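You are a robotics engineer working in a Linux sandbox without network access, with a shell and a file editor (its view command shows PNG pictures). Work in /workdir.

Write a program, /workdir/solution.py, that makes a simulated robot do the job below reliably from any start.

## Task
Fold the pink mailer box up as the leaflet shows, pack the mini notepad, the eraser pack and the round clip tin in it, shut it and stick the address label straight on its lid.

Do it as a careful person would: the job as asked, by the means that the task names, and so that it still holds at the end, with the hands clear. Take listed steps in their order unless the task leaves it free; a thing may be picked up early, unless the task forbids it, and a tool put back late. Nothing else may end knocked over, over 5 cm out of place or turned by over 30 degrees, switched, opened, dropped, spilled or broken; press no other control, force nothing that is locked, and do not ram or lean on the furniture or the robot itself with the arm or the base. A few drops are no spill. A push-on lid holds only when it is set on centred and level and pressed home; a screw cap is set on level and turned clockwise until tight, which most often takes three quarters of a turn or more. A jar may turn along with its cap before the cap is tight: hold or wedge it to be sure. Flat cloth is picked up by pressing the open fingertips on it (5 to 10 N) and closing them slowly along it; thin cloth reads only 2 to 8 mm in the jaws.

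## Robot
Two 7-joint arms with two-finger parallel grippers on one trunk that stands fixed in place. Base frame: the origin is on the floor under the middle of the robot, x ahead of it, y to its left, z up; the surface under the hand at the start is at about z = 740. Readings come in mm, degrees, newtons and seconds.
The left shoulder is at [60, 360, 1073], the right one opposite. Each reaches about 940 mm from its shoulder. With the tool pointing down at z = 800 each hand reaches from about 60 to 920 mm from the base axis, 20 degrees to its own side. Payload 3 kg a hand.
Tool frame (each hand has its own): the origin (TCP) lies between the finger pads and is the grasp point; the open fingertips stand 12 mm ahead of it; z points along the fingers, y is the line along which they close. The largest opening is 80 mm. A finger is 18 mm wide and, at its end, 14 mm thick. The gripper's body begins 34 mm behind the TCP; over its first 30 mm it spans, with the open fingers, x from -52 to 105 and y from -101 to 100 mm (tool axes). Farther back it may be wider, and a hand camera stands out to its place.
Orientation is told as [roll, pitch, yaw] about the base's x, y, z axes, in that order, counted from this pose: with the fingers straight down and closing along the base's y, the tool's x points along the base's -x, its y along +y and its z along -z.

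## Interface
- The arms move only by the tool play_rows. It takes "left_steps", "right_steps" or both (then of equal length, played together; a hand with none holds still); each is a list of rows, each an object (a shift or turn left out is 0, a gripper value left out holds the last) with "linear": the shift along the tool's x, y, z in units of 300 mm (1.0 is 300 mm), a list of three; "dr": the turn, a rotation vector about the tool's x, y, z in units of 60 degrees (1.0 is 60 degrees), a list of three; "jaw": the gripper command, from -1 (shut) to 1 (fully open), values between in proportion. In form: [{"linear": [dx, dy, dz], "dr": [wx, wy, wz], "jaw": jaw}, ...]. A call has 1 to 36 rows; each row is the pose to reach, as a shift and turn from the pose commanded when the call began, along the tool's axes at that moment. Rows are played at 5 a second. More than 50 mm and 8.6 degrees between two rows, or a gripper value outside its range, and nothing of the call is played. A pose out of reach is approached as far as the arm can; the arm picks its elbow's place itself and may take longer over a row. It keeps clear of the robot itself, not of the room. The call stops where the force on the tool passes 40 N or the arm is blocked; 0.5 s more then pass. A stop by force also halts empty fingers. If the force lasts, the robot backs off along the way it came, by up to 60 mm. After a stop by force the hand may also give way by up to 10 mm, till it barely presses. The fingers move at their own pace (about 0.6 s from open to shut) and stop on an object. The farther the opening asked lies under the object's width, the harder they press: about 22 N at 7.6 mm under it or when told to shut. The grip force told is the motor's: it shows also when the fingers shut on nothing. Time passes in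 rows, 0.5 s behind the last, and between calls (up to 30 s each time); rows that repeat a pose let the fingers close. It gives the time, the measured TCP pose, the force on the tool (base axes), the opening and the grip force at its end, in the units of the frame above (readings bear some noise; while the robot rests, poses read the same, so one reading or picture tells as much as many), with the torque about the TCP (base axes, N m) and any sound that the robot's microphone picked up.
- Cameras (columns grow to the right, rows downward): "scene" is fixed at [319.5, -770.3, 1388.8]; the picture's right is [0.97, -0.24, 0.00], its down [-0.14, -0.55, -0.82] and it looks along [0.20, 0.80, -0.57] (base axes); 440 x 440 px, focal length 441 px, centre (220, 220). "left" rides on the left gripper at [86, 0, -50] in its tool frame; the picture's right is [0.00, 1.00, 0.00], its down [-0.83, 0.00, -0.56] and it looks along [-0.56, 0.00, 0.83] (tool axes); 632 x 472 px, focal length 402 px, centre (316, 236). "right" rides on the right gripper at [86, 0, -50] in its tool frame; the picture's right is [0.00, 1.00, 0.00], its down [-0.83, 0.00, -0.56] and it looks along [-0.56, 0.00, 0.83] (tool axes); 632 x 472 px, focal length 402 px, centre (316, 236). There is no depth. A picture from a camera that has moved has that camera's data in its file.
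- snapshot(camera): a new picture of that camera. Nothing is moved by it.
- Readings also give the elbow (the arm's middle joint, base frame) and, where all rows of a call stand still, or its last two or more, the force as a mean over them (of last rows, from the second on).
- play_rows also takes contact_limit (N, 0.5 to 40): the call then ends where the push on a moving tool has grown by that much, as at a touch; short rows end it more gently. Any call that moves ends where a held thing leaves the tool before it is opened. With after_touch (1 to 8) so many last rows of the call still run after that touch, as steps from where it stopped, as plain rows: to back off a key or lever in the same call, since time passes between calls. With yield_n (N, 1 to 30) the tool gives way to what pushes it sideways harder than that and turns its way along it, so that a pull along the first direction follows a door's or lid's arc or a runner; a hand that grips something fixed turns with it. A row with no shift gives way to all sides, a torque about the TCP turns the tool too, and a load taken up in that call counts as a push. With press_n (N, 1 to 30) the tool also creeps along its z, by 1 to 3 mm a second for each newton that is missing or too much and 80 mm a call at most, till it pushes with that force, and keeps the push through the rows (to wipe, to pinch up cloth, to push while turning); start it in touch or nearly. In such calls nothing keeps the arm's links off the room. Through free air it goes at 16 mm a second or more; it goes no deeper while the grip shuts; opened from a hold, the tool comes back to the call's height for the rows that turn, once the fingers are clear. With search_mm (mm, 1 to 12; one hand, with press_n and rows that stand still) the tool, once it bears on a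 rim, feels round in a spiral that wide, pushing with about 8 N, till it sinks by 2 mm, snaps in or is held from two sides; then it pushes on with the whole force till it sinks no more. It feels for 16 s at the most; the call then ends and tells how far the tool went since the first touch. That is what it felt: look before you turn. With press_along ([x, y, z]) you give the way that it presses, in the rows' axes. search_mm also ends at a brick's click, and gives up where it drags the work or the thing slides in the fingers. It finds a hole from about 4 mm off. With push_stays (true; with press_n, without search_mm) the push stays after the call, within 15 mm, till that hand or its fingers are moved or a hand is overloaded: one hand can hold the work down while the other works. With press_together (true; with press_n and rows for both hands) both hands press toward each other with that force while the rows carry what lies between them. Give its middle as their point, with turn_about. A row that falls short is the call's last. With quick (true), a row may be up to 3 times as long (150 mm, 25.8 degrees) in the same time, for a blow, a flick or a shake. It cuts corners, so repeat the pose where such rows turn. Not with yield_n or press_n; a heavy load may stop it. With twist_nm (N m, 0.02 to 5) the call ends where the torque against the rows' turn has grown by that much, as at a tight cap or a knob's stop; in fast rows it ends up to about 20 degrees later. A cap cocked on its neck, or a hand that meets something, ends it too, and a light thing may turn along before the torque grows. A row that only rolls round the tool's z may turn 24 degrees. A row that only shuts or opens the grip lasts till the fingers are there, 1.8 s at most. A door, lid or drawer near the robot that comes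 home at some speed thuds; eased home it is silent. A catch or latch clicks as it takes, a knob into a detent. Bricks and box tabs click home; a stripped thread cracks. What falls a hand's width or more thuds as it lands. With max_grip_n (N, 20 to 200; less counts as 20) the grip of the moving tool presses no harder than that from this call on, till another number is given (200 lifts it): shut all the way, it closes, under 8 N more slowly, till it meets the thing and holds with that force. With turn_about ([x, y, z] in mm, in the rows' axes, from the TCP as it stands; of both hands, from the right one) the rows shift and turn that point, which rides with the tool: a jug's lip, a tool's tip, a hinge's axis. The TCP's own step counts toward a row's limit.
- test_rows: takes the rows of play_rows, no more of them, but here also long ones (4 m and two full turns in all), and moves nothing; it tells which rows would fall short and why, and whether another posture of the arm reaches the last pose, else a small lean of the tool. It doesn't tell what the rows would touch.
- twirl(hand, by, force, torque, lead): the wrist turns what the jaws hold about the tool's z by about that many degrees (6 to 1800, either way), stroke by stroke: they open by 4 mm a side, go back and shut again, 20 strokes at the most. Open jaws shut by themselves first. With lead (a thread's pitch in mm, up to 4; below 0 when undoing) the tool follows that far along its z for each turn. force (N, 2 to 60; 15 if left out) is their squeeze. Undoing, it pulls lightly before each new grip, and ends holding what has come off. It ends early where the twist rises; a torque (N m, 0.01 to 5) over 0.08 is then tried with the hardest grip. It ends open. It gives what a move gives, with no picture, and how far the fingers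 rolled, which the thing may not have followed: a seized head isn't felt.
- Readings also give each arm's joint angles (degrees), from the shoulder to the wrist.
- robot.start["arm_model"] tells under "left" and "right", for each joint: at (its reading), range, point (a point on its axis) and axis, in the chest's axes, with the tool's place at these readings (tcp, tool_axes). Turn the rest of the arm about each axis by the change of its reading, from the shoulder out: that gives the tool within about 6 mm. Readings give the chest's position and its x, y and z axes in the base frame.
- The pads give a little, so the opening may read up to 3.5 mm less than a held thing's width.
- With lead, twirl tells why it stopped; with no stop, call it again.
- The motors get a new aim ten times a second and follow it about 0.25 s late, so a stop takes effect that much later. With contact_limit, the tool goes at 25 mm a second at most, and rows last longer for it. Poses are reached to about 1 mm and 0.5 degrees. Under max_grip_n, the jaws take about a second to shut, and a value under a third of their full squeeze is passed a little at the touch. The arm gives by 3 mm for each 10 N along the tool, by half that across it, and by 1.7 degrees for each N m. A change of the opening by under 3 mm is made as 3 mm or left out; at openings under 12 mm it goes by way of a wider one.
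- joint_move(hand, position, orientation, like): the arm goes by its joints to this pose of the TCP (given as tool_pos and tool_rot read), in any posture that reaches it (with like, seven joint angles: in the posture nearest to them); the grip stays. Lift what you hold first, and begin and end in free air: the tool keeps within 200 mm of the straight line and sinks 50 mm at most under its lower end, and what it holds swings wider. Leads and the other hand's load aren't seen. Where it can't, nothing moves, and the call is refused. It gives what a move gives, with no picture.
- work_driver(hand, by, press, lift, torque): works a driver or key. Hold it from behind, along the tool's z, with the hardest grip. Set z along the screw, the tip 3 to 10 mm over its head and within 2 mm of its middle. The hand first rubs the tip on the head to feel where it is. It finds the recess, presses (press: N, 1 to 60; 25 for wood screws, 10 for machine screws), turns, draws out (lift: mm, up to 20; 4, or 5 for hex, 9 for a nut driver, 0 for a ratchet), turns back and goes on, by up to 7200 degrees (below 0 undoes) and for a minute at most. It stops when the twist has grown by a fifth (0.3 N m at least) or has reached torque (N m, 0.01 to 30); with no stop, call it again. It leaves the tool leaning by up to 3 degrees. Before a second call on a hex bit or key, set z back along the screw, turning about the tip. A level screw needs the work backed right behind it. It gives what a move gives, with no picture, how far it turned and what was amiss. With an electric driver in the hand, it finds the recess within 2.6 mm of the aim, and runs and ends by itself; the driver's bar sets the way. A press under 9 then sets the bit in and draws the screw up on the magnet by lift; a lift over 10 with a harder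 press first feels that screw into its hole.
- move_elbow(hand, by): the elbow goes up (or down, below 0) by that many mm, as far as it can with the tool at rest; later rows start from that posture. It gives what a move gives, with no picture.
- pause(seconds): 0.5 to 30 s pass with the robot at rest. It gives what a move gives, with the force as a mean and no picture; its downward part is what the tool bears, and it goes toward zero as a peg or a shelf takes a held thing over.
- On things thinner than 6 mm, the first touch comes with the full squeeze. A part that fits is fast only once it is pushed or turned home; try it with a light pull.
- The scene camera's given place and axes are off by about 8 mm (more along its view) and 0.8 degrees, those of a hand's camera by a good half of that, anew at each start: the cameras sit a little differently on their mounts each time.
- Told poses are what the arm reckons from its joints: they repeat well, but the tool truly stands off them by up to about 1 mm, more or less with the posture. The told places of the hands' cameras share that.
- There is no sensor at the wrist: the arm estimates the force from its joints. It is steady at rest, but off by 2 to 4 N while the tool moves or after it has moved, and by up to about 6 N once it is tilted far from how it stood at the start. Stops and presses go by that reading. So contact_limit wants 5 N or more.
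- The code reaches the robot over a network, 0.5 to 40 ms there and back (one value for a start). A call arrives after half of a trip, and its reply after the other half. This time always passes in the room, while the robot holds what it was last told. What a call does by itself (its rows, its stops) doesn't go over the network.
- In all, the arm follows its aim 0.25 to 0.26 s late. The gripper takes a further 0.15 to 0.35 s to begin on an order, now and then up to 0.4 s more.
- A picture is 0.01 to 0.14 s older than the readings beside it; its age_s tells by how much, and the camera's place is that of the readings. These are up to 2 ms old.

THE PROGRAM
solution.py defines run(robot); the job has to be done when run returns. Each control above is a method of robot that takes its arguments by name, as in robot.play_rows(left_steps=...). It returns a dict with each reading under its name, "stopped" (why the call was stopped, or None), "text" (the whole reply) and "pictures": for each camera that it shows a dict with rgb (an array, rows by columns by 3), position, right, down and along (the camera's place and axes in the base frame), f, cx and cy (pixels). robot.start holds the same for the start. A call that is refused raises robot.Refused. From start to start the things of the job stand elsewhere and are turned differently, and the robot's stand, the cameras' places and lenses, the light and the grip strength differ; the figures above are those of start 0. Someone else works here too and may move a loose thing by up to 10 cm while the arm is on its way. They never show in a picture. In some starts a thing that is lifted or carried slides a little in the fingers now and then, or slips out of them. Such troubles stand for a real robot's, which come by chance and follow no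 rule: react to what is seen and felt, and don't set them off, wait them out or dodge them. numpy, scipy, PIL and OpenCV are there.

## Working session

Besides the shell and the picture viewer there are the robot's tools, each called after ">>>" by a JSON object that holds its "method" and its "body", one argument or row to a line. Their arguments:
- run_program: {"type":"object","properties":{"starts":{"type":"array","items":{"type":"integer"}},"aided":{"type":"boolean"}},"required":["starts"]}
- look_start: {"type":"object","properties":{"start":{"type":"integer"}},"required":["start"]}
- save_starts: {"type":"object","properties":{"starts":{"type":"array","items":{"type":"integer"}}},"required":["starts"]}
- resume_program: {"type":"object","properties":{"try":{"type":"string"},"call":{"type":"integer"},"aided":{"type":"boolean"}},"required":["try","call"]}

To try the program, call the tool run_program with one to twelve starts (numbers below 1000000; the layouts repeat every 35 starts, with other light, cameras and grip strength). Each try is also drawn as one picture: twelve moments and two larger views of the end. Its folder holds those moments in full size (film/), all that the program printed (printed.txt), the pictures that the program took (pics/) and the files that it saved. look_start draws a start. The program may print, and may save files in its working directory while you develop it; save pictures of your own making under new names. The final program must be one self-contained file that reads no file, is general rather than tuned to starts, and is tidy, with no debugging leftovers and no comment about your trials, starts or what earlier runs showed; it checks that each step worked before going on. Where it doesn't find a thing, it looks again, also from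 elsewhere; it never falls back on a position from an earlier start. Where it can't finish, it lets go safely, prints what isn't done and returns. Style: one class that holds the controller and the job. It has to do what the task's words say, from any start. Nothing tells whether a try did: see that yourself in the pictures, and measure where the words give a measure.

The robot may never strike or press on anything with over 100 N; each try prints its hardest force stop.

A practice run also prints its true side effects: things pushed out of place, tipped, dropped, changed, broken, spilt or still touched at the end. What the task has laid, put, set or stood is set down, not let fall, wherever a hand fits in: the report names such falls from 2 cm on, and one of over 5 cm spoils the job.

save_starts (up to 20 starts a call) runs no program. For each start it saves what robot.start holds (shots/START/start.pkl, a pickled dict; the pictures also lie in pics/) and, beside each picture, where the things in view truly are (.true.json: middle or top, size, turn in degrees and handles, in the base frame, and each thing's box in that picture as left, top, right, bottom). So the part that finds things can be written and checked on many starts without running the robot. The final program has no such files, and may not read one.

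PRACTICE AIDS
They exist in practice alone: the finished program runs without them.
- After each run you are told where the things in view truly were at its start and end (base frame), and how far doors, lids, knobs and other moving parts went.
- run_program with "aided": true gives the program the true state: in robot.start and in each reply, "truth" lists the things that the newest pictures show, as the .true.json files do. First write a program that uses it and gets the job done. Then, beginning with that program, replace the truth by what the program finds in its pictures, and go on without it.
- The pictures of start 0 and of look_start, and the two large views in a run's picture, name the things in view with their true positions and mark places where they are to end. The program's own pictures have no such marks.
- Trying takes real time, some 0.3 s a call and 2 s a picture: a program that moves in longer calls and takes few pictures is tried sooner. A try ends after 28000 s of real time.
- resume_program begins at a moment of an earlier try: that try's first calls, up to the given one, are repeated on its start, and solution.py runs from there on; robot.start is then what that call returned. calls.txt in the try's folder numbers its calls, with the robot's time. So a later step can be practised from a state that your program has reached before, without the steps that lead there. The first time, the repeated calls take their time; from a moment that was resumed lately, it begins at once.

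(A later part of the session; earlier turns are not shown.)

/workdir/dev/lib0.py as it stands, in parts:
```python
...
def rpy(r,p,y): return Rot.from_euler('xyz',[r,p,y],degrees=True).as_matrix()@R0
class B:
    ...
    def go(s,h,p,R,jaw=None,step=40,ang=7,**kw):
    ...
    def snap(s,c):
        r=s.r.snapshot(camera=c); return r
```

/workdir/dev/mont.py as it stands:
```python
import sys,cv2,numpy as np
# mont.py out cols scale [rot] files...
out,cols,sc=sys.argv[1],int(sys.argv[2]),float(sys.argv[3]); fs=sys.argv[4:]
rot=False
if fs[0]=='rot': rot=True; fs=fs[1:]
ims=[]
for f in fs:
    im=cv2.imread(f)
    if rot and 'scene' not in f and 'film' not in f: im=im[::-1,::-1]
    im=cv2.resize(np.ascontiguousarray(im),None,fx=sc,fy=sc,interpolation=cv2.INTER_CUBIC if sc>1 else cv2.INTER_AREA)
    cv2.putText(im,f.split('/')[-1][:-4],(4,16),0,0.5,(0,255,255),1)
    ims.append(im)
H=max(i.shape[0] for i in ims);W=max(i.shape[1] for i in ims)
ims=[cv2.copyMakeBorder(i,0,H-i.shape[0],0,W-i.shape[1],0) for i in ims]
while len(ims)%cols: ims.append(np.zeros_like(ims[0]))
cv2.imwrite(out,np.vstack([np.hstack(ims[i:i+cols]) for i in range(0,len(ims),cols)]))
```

View /workdir/view/a.png

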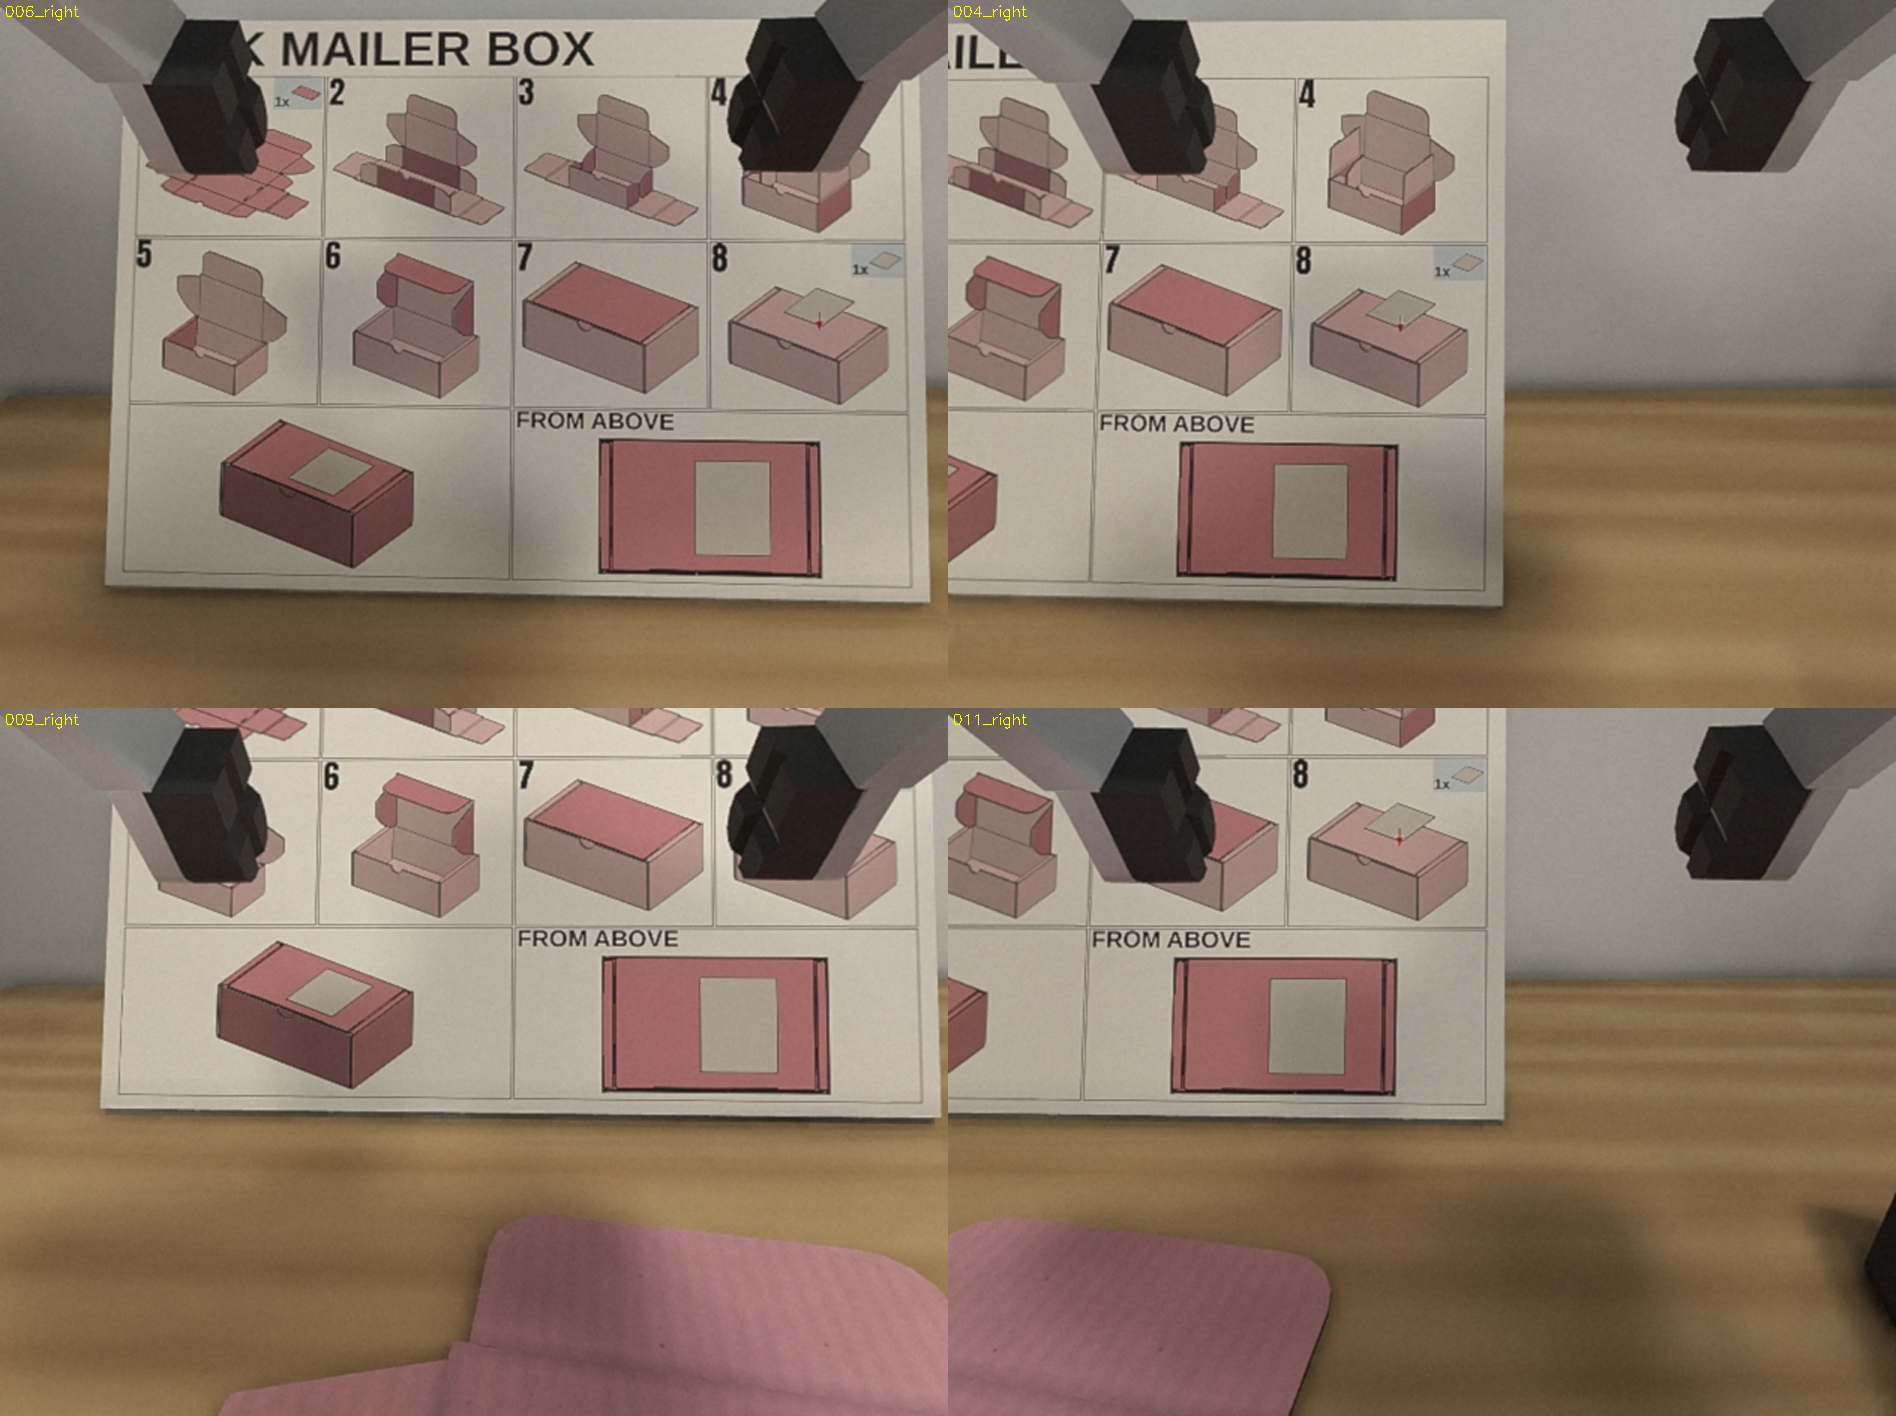

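View /workdir/view/c.png

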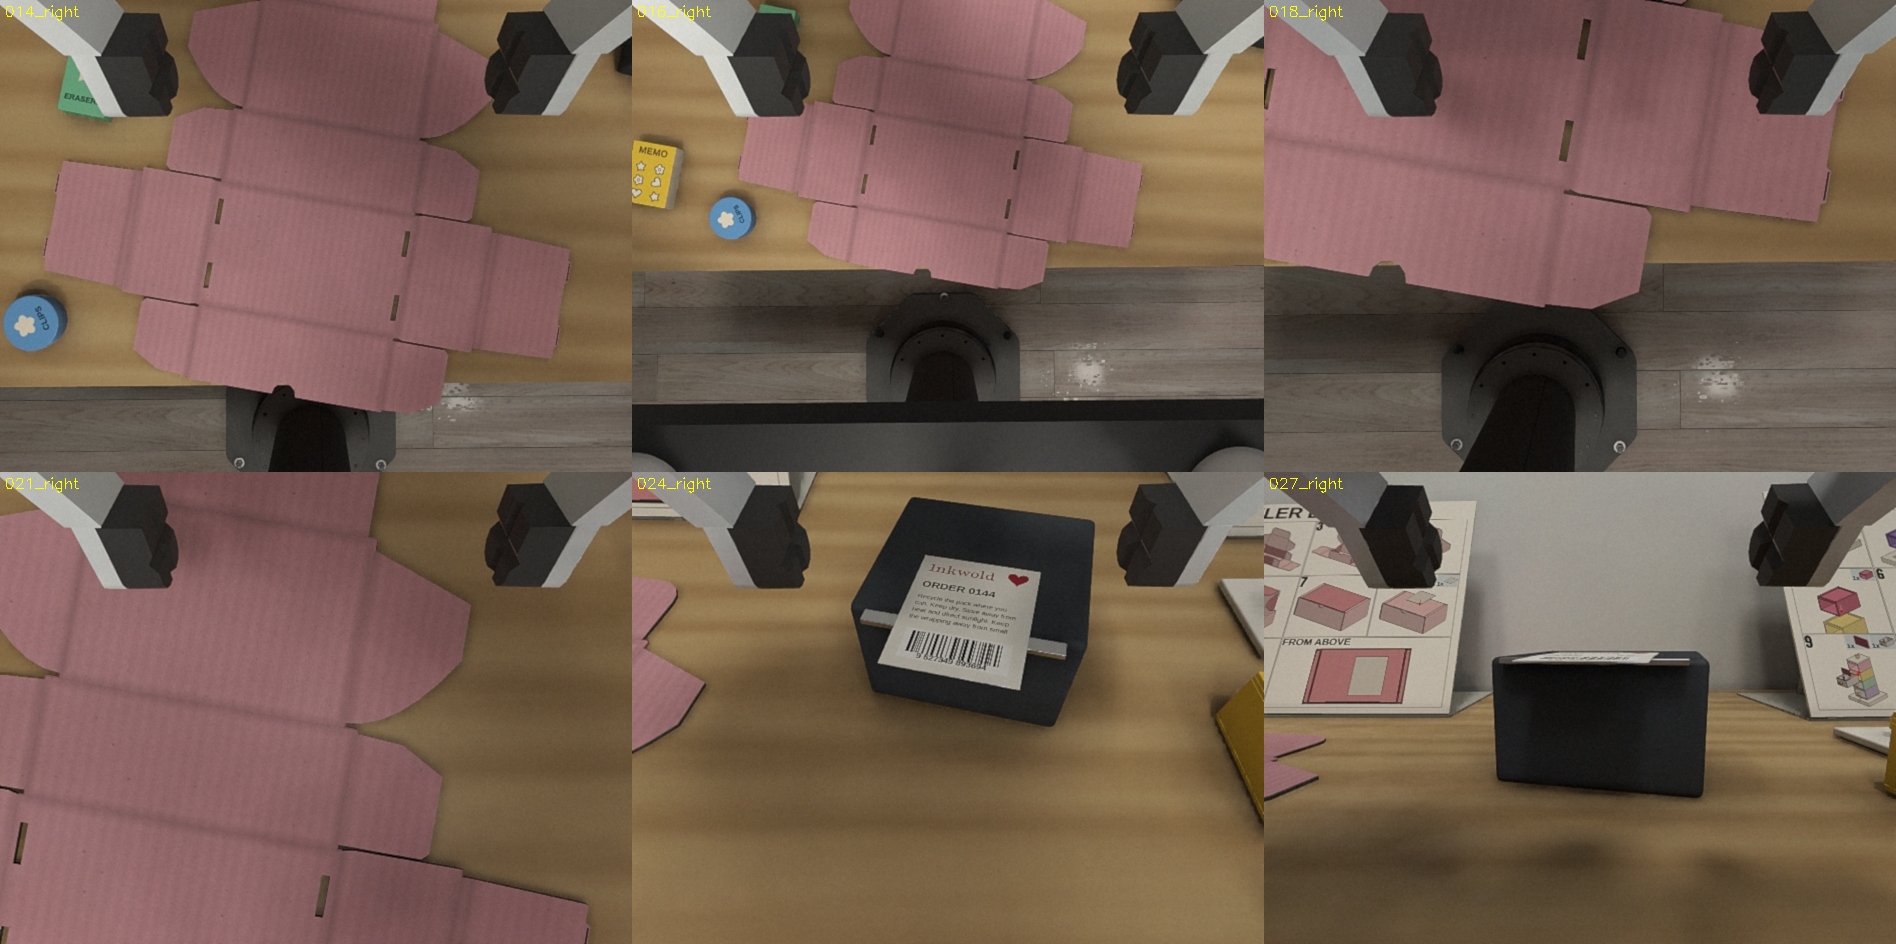

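```bash
cd /workdir; cat > dev/geo.py <<'E'
import json,pickle,numpy as np,collections
acc=collections.defaultdict(list)
for s in range(35):
    th={}
    for c in ['scene','left','right']:
        for t in json.load(open(f'shots/{s}/pics/000_{c}.true.json'))['things']:
            th[t['name']]=t
    b=th['pink mailer box']; c=np.array(b['centre']); a=np.radians(b['yaw'])
    R=np.array([[np.cos(a),np.sin(a),0],[-np.sin(a),np.cos(a),0],[0,0,1]])
    for n,t in th.items():
        if 'moves' in t:
            acc[n].append(np.r_[R@(t['centre']-c),R@(t['pivot']-c),R@t['axis'],R@(t['handles'][0]-c) if 'handles' in t else [0,0,0]])
    if 'label feeder' in th and 'address label' in th:
        b=th['label feeder']; c=np.array(b['centre']); a=np.radians(b['yaw'])
        R=np.array([[np.cos(a),np.sin(a),0],[-np.sin(a),np.cos(a),0],[0,0,1]])
        acc['label'].append(R@(th['address label']['centre']-c))
np.set_printoptions(precision=1,suppress=True,linewidth=200)
for n in sorted(acc): print(n[-18:].ljust(20),len(acc[n]),np.mean(acc[n],0))
E
python3 dev/geo.py
cat > dev/ortho.py <<'E'
import json,cv2,numpy as np
def load(p):
    d=json.load(open(p+'.json')); d={k:np.array(v) for k,v in d.items()}; d['rgb']=cv2.imread(p+'.png')[:,:,::-1]; return d
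def proj(c,P):
    Q=P-c['position']; z=Q@c['along']
    return np.stack([c['cx']+c['f']*(Q@c['right'])/z,c['cy']+c['f']*(Q@c['down'])/z],-1)
def ortho(c,o,yaw,xr,yr,sc,z):
    a=np.radians(yaw); X=np.array([np.cos(a),np.sin(a),0]);Y=np.array([-np.sin(a),np.cos(a),0])
    u,v=np.meshgrid(np.arange(xr[0],xr[1],1/sc),np.arange(yr[1],yr[0],-1/sc))
    P=np.array([o[0],o[1],z])+u[...,None]*X+v[...,None]*Y
    m=(proj(c,P)-0.5).astype(np.float32)
    return cv2.remap(np.ascontiguousarray(c['rgb'][:,:,::-1]),m[...,0],m[...,1],cv2.INTER_CUBIC)
if __name__=='__main__':
    ims=[ortho(load('runs/003_start0/pics/'+n),(461,-8),-100.3,(0,260),(-140,320),3,743) for n in('018_right','021_right')]
    for im in ims:
        for x in range(0,260,20): cv2.putText(im,str(x),(x*3,12),0,.4,(0,255,255)); im[14::6,x*3]=(0,255,255)
        for y in range(-120,320,20): cv2.putText(im,str(y),(0,(320-y)*3),0,.4,(0,255,255)); im[(320-y)*3,::6]=(0,255,255)
    cv2.imwrite('view/a.png',np.hstack(ims))
E
python3 dev/ortho.py
```

```text
label                22 [  0. -43.  38.]
iler box back wall   19 [ 0.1 90.9  0.  -0.1 56.2  0.   1.  -0.   0.   0.   0.   0. ]
ler box front wall   18 [ -0.3 -90.8   0.   -0.2 -56.6   0.   -1.    0.    0.    0.    0.    0. ]
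 box left back ear   13 [-115.2   89.5    0.   -90.    91.7    0.     0.     1.     0.  -134.4   85.9    0. ]
box left front ear   18 [-115.3  -89.7    0.   -90.   -91.8    0.     0.     1.     0.  -134.5  -85.8    0. ]
ox left inner wall   24 [-203.2    0.2    0.  -169.2    0.1    0.     0.     1.     0.  -229.5    0.2    0. ]
 box left lid wing   10 [-107.4  180.7    0.   -81.7  179.1    0.     0.     1.     0.  -133.9  191.5    0. ]
ox left outer wall   19 [-128.1   -0.     0.   -93.4   -0.     0.     0.     1.     0.     0.     0.     0. ]
 box left wall top   20 [-165.9   -0.2    0.  -162.5   -0.     0.     0.     1.     0.     0.     0.     0. ]
ink mailer box lid   19 [  0.2 180.3   0.    0.1 125.4   0.    1.   -0.    0.    0.    0.    0. ]
box right back ear   29 [115.1  89.4   0.   90.   91.6   0.   -0.   -1.    0.  134.4  85.4   0. ]
ox right front ear   19 [115.1 -89.6   0.   89.9 -91.8   0.    0.   -1.    0.  134.4 -85.8   0. ]
x right inner wall   25 [203.   -0.4   0.  169.   -0.4   0.   -0.   -1.    0.  229.4  -0.4   0. ]
box right lid wing   25 [107.9 180.    0.   82.3 178.5   0.   -0.   -1.    0.  134.3 190.7   0. ]
x right outer wall   30 [127.9  -0.1   0.   93.1  -0.1   0.   -0.   -1.    0.    0.    0.    0. ]
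box right wall top   29 [165.8  -0.3   0.  162.1  -0.3   0.   -0.   -1.    0.    0.    0.    0. ]
iler box tuck flap   10 [  0.5 266.1   0.    0.3 234.9   0.    1.   -0.    0.    0.3 289.    0. ]
```

View /workdir/view/a.png

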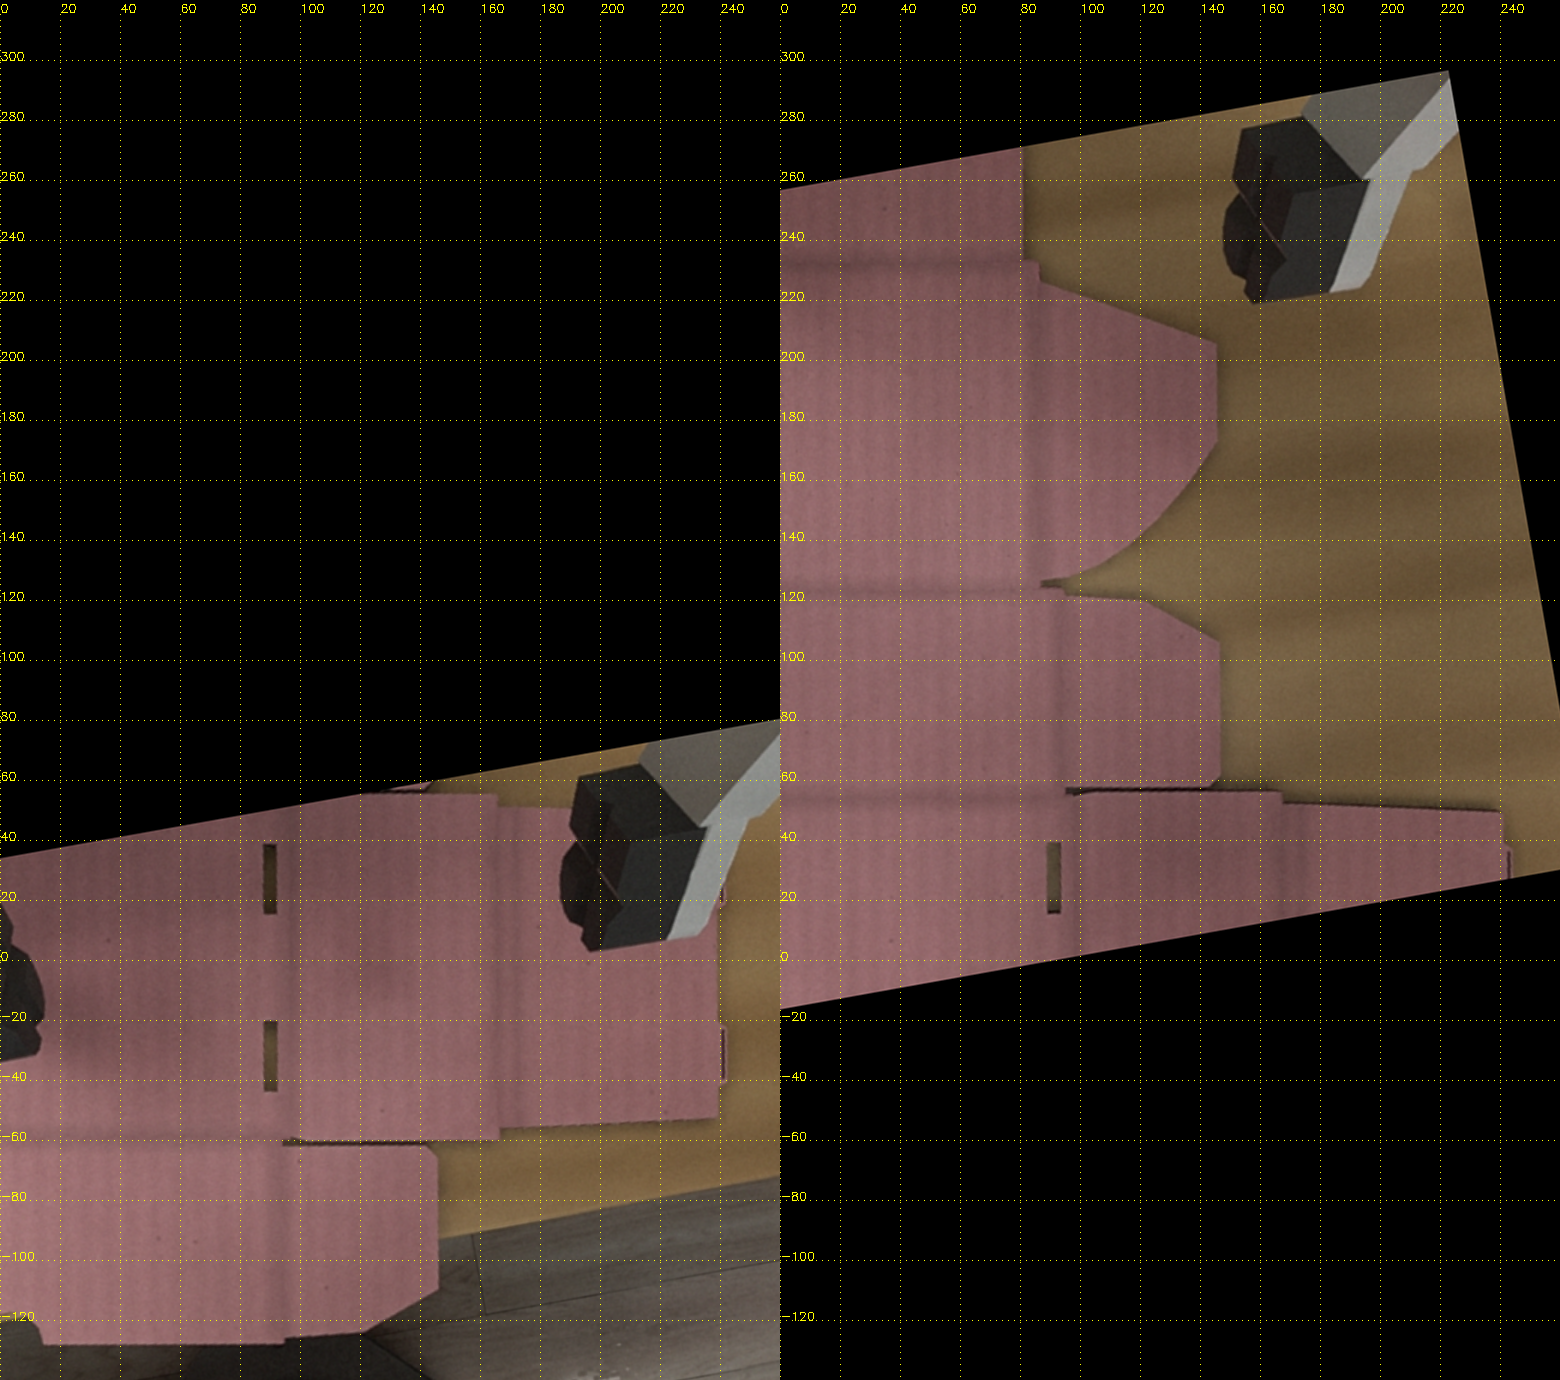

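```bash
cd /workdir; cat >> dev/lib0.py <<'E'
def unit(v): v=np.array(v,float); return v/np.linalg.norm(v)
def frame(z,x):
    z=unit(z); x=np.array(x,float); x=unit(x-z*(x@z)); return np.stack([x,np.cross(z,x),z],1)
def campose(pos,along,down):
    Rc=frame(along,np.cross(down,along))   # right, down, along
    Ct=frame([-0.5617,0,0.8274],[0,1,0])
    R=Rc@Ct.T
    return np.array(pos)-R@np.array([86,0,-50.]),R
E
cat dev/lib0.py > solution.py; cat >> solution.py <<'E'
def run(robot):
    b=B(robot)
    b.go('right',[550,-50,950],rpy(0,0,0))
    b.go('left',*campose([550,250,990],[0,-1,-0.0],[0,0,1]),jaw=1); b.snap('left')
    b.go('left',*campose([550,130,950],[0,-1,-0.0],[0,0,1]),jaw=1); b.snap('left')
    b.go('left',*campose([550,250,990],[0,-1,-0.0],[0,0,1]),jaw=1)
    b.go('right',[550,-50,950],rpy(0,0,90)); b.snap('left')
    b.go('left',*campose([550,90,950],[0,-1,-0.0],[0,0,1]),jaw=1); b.snap('left')
    b.go('right',[550,-50,950],rpy(0,0,90),jaw=-1); r=robot.pause(seconds=1); print(r['text']); b.snap('left')
    b.go('right',[550,-50,950],rpy(0,0,0),jaw=-1); b.snap('left')
    print(b.last['text'])
E
```

```text
(no output)
```

>>> {"method": "run_program", "body": {
  "starts": [0]
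}}

```text
start 0: the program ran to its end; ended at 18 s after 15 calls; force stops 1, the hardest at 46 N; side effects: none; picture: runs/004_start0/film.png
truly, at the start (base frame, mm): pink mailer box middle [461.0, -8.0, 741.0], turned -100.0 degrees; mini notepad middle [459.0, 330.0, 748.0], turned -101.0 degrees; pink mailer box inside top [464.0, -9.0, 743.0], turned -100.0 degrees; eraser pack middle [623.0, 186.0, 748.0], turned -102.0 degrees; round clip tin middle [407.0, 236.0, 748.0], turned 23.0 degrees; address label middle [624.0, -355.0, 815.0], turned -104.0 degrees; pink mailer box right lid wing middle [619.0, -146.0, 741.0], turned to 0.0 degrees (shut 90.0, open 0.0); pink mailer box right back ear middle [528.0, -137.0, 741.0], turned to 0.0 degrees (shut 90.0, open 0.0); pink mailer box lid middle [638.0, -40.0, 741.0], turned to -0.0 degrees (shut 90.0, open 0.0); pink mailer box right outer wall middle [438.0, -134.0, 741.0], turned to -0.0 degrees (shut 90.0, open 0.0); pink mailer box back wall middle [550.0, -24.0, 741.0], turned to -0.0 degrees (shut 90.0, open 0.0); pink mailer box right wall top middle [431.0, -171.0, 741.0], turned to 0.0 degrees (shut 90.0, open 0.0); label feeder middle [666.0, -365.0, 777.0], turned -104.0 degrees; pink mailer box right inner wall middle [424.0, -208.0, 741.0], turned to 0.0 degrees (shut 90.0, open 0.0); pink mailer box tuck flap middle [722.0, -56.0, 741.0], turned to -0.0 degrees (shut 90.0, open 0.0); pink mailer box right front ear middle [352.0, -105.0, 741.0], turned to -0.0 degrees (shut 90.0, open 0.0)
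truly, at the end (base frame, mm): pink mailer box middle [461.0, -8.0, 741.0], turned -100.0 degrees; mini notepad middle [459.0, 330.0, 748.0], turned -101.0 degrees; pink mailer box inside top [464.0, -9.0, 743.0], turned -100.0 degrees; eraser pack middle [623.0, 186.0, 748.0], turned -102.0 degrees; round clip tin middle [407.0, 236.0, 748.0], turned 23.0 degrees; address label middle [624.0, -355.0, 815.0], turned -104.0 degrees; pink mailer box back wall middle [550.0, -24.0, 741.0], turned to -0.0 degrees (shut 90.0, open 0.0); pink mailer box right back ear middle [528.0, -137.0, 741.0], turned to 0.0 degrees (shut 90.0, open 0.0); pink mailer box lid middle [638.0, -40.0, 741.0], turned to -0.0 degrees (shut 90.0, open 0.0); pink mailer box right lid wing middle [619.0, -146.0, 741.0], turned to 0.0 degrees (shut 90.0, open 0.0); pink mailer box right outer wall middle [438.0, -134.0, 741.0], turned to -0.0 degrees (shut 90.0, open 0.0); pink mailer box left back ear middle [569.0, 89.0, 741.0], turned to 0.0 degrees (shut 90.0, open 0.0); pink mailer box right wall top middle [431.0, -171.0, 741.0], turned to 0.0 degrees (shut 90.0, open 0.0); pink mailer box left lid wing middle [657.0, 66.0, 741.0], turned to 0.0 degrees (shut 90.0, open 0.0); pink mailer box tuck flap middle [722.0, -56.0, 741.0], turned to -0.0 degrees (shut 90.0, open 0.0); pink mailer box front wall middle [371.0, 9.0, 741.0], turned to 0.0 degrees (shut 90.0, open 0.0)
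truly, parts that move: pink mailer box right lid wing turns from 90 (shut) to 0 (open) degrees: 0 at the start, 0 to 0 on the way, 0 at the end; pink mailer box right back ear turns from 90 (shut) to 0 (open) degrees: 0 at the start, 0 to 0 on the way, 0 at the end; pink mailer box lid turns from 90 (shut) to 0 (open) degrees: -0 at the start, -0 to -0 on the way, -0 at the end; pink mailer box right outer wall turns from 90 (shut) to 0 (open) degrees: -0 at the start, -0 to -0 on the way, -0 at the end; pink mailer box back wall turns from 90 (shut) to 0 (open) degrees: -0 at the start, -0 to -0 on the way, -0 at the end; pink mailer box right wall top turns from 90 (shut) to 0 (open) degrees: 0 at the start, 0 to 0 on the way, 0 at the end; pink mailer box right inner wall turns from 90 (shut) to 0 (open) degrees: 0 at the start, 0 to 0 on the way, 0 at the end; pink mailer box tuck flap turns from 90 (shut) to 0 (open) degrees: -0 at the start, -0 to -0 on the way, -0 at the end
t: 15.8
left_tool_pos: [549.7, 0.2, 992.9]
left_tool_rot: [0.2, -56.0, -90.1]
left_wrist_force: [-2.0, 1.9, -1.6]
left_mean force: [-1.93, 1.98, -1.63]
left_wrist_torque: [-0.45, -0.15, 0.24]
left_width: 80.1
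left_grasp_force: 0.0
left_joint angles: [23.6, 11.1, 4.0, 124.7, 80.5, 47.4, -123.8]
left_elbow: [187.9, 298.1, 1367.1]
right_tool_pos: [550.5, -49.8, 950.6]
right_tool_rot: [-0.1, 0.2, 89.9]
right_wrist_force: [-0.8, 1.3, -0.3]
right_mean force: [-0.72, 1.25, -0.33]
right_wrist_torque: [-0.02, 0.04, 0.23]
right_width: 0.0
right_grasp_force: 17.4
right_joint angles: [12.2, 14.8, 20.8, 119.2, -7.4, 47.2, -52.5]
right_elbow: [206.0, -299.1, 1358.8]
chest position: [-0.0, -0.0, 1073.0]
chest axes: [[1.0, 0.0, 0.0], [0.0, 1.0, 0.0], [0.0, 0.0, 1.0]]
STOP stopped in row 9 (right hand): the force on the tool passed its limit at 46 N (the readings are from after the stop) (hand on the other arm); the commanded pose is now the measured one
t: 18.2
left_tool_pos: [565.4, 20.0, 992.0]
left_tool_rot: [2.1, -55.1, -91.3]
left_wrist_force: [2.8, 4.2, -0.7]
left_wrist_torque: [-0.13, -0.25, -0.33]
left_width: 79.4
left_grasp_force: 0.0
left_joint angles: [22.3, 11.6, 2.9, 123.9, 78.7, 48.0, -124.4]
left_elbow: [192.0, 302.0, 1366.0]
right_tool_pos: [542.4, -55.3, 948.1]
right_tool_rot: [0.5, -2.4, 41.3]
right_wrist_force: [-3.5, -2.6, 0.0]
right_wrist_torque: [0.19, -0.05, 0.54]
right_width: 7.3
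right_grasp_force: 0.1
right_joint angles: [16.7, 12.2, 15.6, 123.5, -3.6, 42.5, -6.8]
right_elbow: [192.0, -296.9, 1365.0]
right joints allow a turn about the tool's z of: [130.0, -210.0]
chest position: [0.2, 0.1, 1073.0]
chest axes: [[1.0, 0.0001, -0.0002], [-0.0001, 1.0, -0.0001], [0.0002, 0.0001, 1.0]]
stops so far: 1, the hardest at 46 N
stopped in row 9 (right hand): the force on the tool passed its limit at 46 N (the readings are from after the stop) (hand on the other arm); the commanded pose is now the measured one
```

```bash
cd /workdir; P=runs/004_start0/pics; ls $P/*.png; python3 dev/mont.py view/a.png 3 1 $(ls $P/*left.png | tail -6)
```

```text
runs/004_start0/pics/000_left.png
runs/004_start0/pics/000_right.png
runs/004_start0/pics/000_scene.png
runs/004_start0/pics/003_left.png
runs/004_start0/pics/006_left.png
runs/004_start0/pics/009_left.png
runs/004_start0/pics/012_left.png
runs/004_start0/pics/015_left.png
runs/004_start0/pics/018_left.png
```

View /workdir/view/a.png

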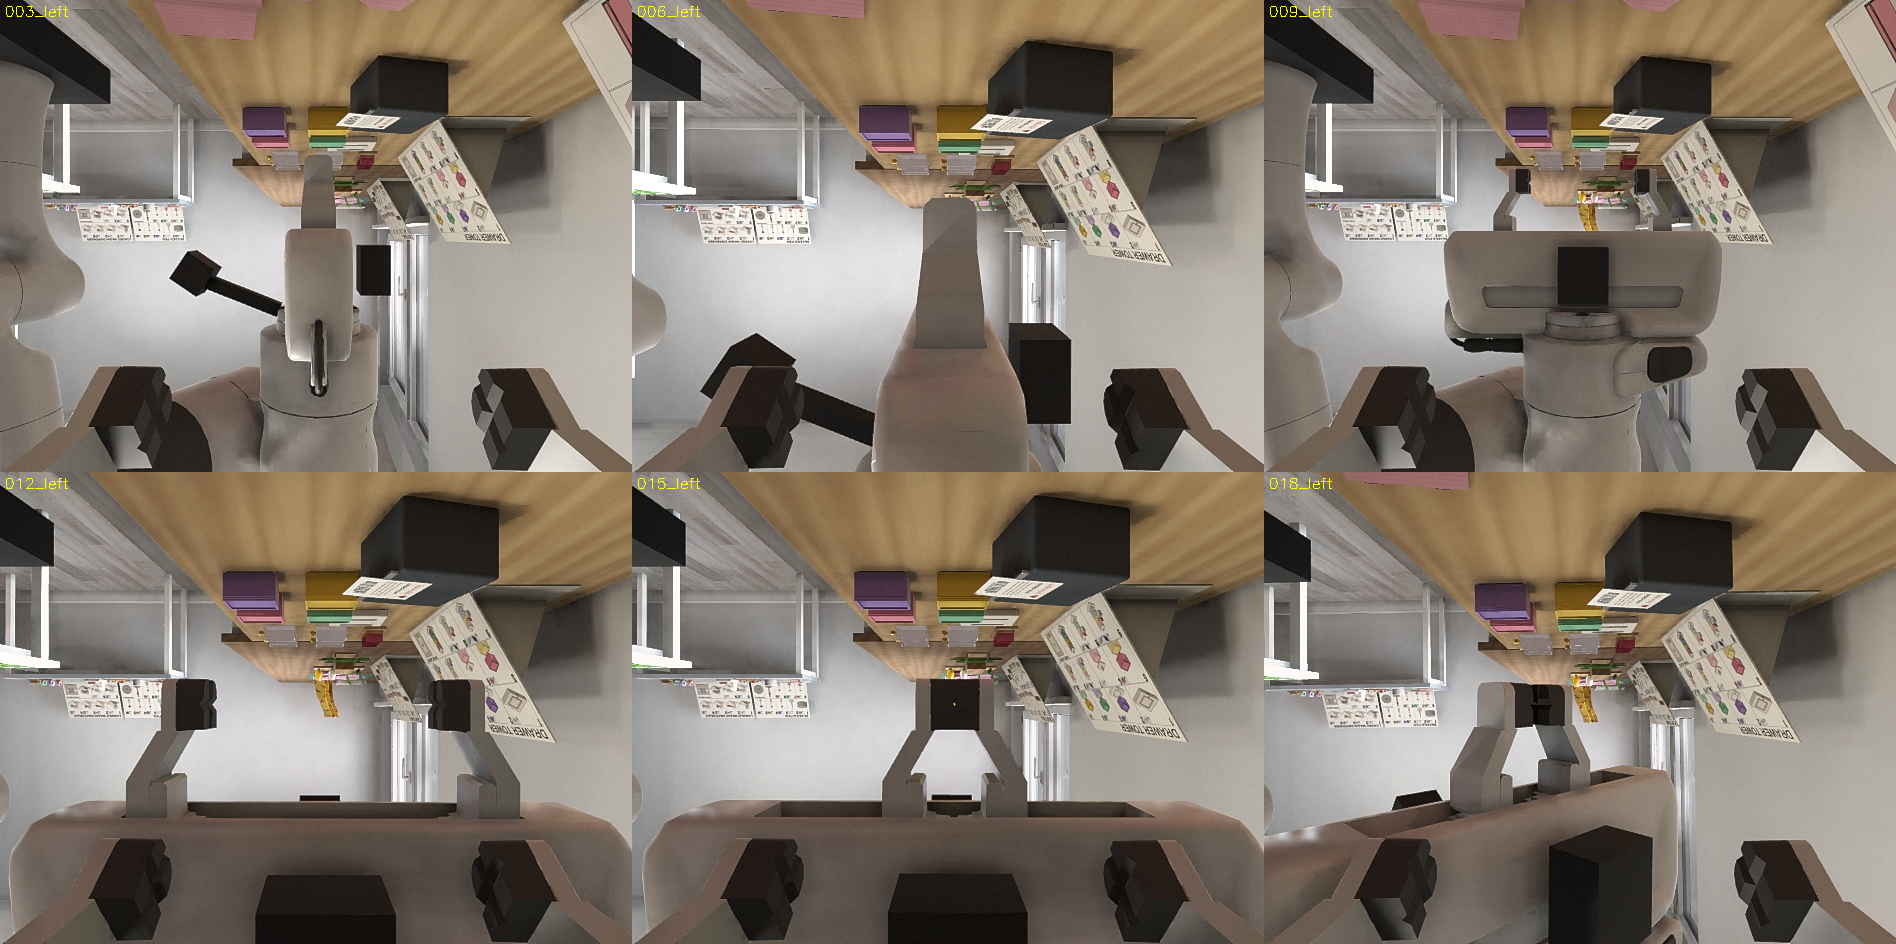

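View /workdir/runs/004_start0/film.png

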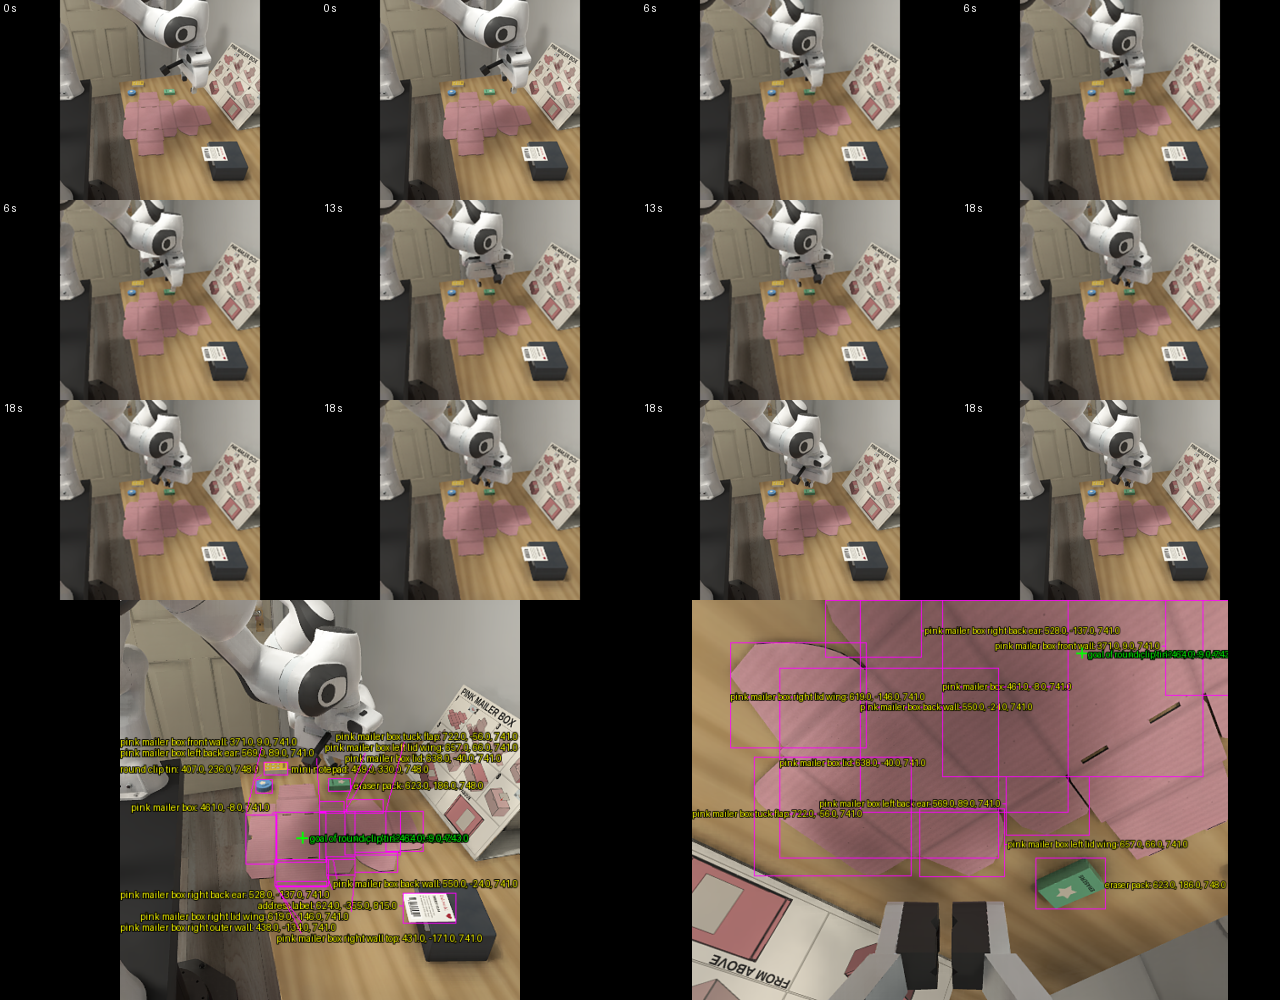

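```bash
cd /workdir
cat > dev/lib1.py <<'E'
import numpy as np, cv2, json, time
from scipy.spatial.transform import Rotation as Rot
np.set_printoptions(precision=1,suppress=True,linewidth=200)
R0=np.diag([-1.,1,-1]); TABLE=740.
def rz(a): return Rot.from_euler('z',a,degrees=True).as_matrix()
def rpy(r,p,y): return Rot.from_euler('xyz',[r,p,y],degrees=True).as_matrix()@R0
def mat(q):
    R=Rot.from_rotvec([-q[5],q[4],0],degrees=True).as_matrix()@rz(q[3])@R0
    return np.array(q[:3])-12*R[:,2],R
def vec(p,R,near):
    up=-R[:,2]; a=np.degrees(np.arccos(np.clip(up[2],-1,1))); d=up[:2]/max(np.linalg.norm(up[:2]),1e-9)*a
    M=Rot.from_rotvec([-d[1],d[0],0],degrees=True).as_matrix().T@R@R0
    y=np.degrees(np.arctan2(M[1,0],M[0,0])); y=near+(y-near+180)%360-180
    return np.r_[p+12*R[:,2],y,d]
class B:
    def __init__(s,robot):
        s.r=robot; s.last=robot.start; s.cmd={}
        for h in('left','right'):
            s.cmd[h]=s.meas(h)
        s.box=np.zeros(3); s.t0=time.time()
    def meas(s,h):
        j=s.last[h+'_joint angles']; p=np.array(s.last[h+'_tool_pos'],float)
        az=np.degrees(np.arctan2(p[1]-(360 if h=='left' else -360),p[0]-60))
        return vec(p,rpy(*s.last[h+'_tool_rot']),s.cmd[h][3] if h in s.cmd else az-j[6])
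    def sync(s,h): s.cmd[h]=s.meas(h)
    def W(s,x,y,z,yaw=0,lx=0,ly=0):
        R=rz(s.box[2]); return np.r_[R@[x,y,z]+[s.box[0],s.box[1],TABLE],yaw+s.box[2],(R@[lx,ly,0])[:2]]
    def L(s,q):
        R=rz(-s.box[2]); return np.r_[R@(q[:3]-[s.box[0],s.box[1],TABLE]),q[3]-s.box[2],(R@[q[4],q[5],0])[:2]]
    def F(s,h): return rz(-s.box[2])@s.last[h+'_wrist_force']
    def go(s,h,*qs,jaw=None,step=40,ang=7,hold=0,**kw):
        return s.go2({h:qs},jaw={h:jaw},step=step,ang=ang,hold=hold,**kw)
    def go2(s,paths,jaw={},step=40,ang=7,hold=0,**kw):
        P={}
        for h,qs in paths.items():
            P[h]=[]; a=s.cmd[h]
            for q in qs:
                q=np.array(q,float); da=abs(q[3]-a[3])+np.linalg.norm(q[4:]-a[4:])
                n=max(1,int(np.ceil(max((np.linalg.norm(q[:3]-a[:3])+da*.21)/step,da/ang))))
                P[h]+=[a+(q-a)*k/n for k in range(1,n+1)]; a=q
        n=max(len(v) for v in P.values())+hold
        for h in P: P[h]+=[P[h][-1]]*(n-len(P[h]))
        for i in range(0,n,36):
            args={}
            for h in P:
                p0,Ra=mat(s.cmd[h]); rows=[]
                for q in P[h][i:i+36]:
                    p,R=mat(q)
                    row=dict(linear=(Ra.T@(p-p0)/300).tolist(),dr=(Rot.from_matrix(Ra.T@R).as_rotvec(degrees=True)/60).tolist())
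                    if jaw.get(h) is not None: row['jaw']=jaw[h]/40-1
                    rows.append(row)
                args[h+'_steps']=rows
            s.last=s.r.play_rows(**args,**kw)
            for h in P: s.cmd[h]=P[h][i:i+36][-1]
            for l in s.last['text'].split('\n'):
                if not l.startswith(('t:','left_','right_','chest','stops so','left joints','right joints')): print('   |',l[:250])
            if s.last['stopped']:
                for h in P: s.sync(h)
                break
        return s.last
    def show(s,tag,*hs):
        print('%.1f'%s.last['t'],tag,*[f"{h[0]} {s.L(s.meas(h))} F{s.F(h)} w{s.last[h+'_width']}" for h in hs],s.angles())
    def snap(s,c='scene'):
        r=s.r.snapshot(camera=c); s.last=dict(s.last); s.last['truth']=r.get('truth'); return r
    def truth(s): return {t['name']:t for t in (s.last.get('truth') or [])}
    def angles(s):
        T=s.truth(); o=[]
        for n,t in sorted(T.items()):
            if 'now' in t and abs(t['now'])>0.5: o.append(''.join(w[0] for w in n.split()[3:])+('d' if n.endswith('lid') else '')+'=%.0f'%t['now'])
        if 'pink mailer box' in T:
            t=T['pink mailer box']; o.append(f"box{t['centre']},{t['yaw']},{t['tilt']}")
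        return ' '.join(o)
    def truebox(s):
        T=s.truth(); t=T['pink mailer box']; s.box=np.array([t['centre'][0],t['centre'][1],(t['yaw']+90+180)%360-180])
E
cat dev/lib1.py > solution.py; cat >> solution.py <<'E'
def run(robot):
    b=B(robot); b.truebox(); W=b.W; print(b.box)
    b.go('right',W(10,-40,120,170,20,0),jaw=0); b.show('a','right')
    b.go('right',W(10,-40,15,170,20,0)); b.sync('right'); b.show('a','right')
    b.go('right',W(10,-40,-2,170,20,0),contact_limit=6,step=3); b.show('touch','right')
    b.go('right',b.cmd['right'],hold=6,press_n=18,press_along=list(mat(b.cmd['right'])[1].T@[0,0,-1]),push_stays=True); b.show('press','right')
    b.go('left',W(-145,50,150),jaw=0); b.go('left',W(-145,50,10)); b.sync('left'); b.show('l','left')
    b.go('left',W(-145,50,-3),contact_limit=5,step=2); b.show('touch','left')
    z=b.L(b.meas('left'))[2]+b.F('left')[2]*.3
    b.go('left',W(-145,50,z+.5)); b.show('up','left')
    for x in (-138,-136,-135,-134,-133):
        b.go('left',W(x,50,z+.5),hold=1); b.show('in','left','right')
    b.snap()
    for a in (3,6,10,15,20,30,45):
        r=68.8-1.5
        b.go('left',W(-56.5-9-r*np.cos(np.radians(a)),50,z+.5+r*np.sin(np.radians(a))),step=3,hold=1); b.show(f'arc{a}','left')
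    b.snap()
    for x in (-100,-85,-70):
        b.go('left',W(x,50,45),step=5,hold=1); b.show('push','left')
        b.go('left',W(-135,50,45),step=10,hold=3); b.show('back','left')
    b.snap()
    print(time.time()-b.t0)
E
```

```text
(no output)
```

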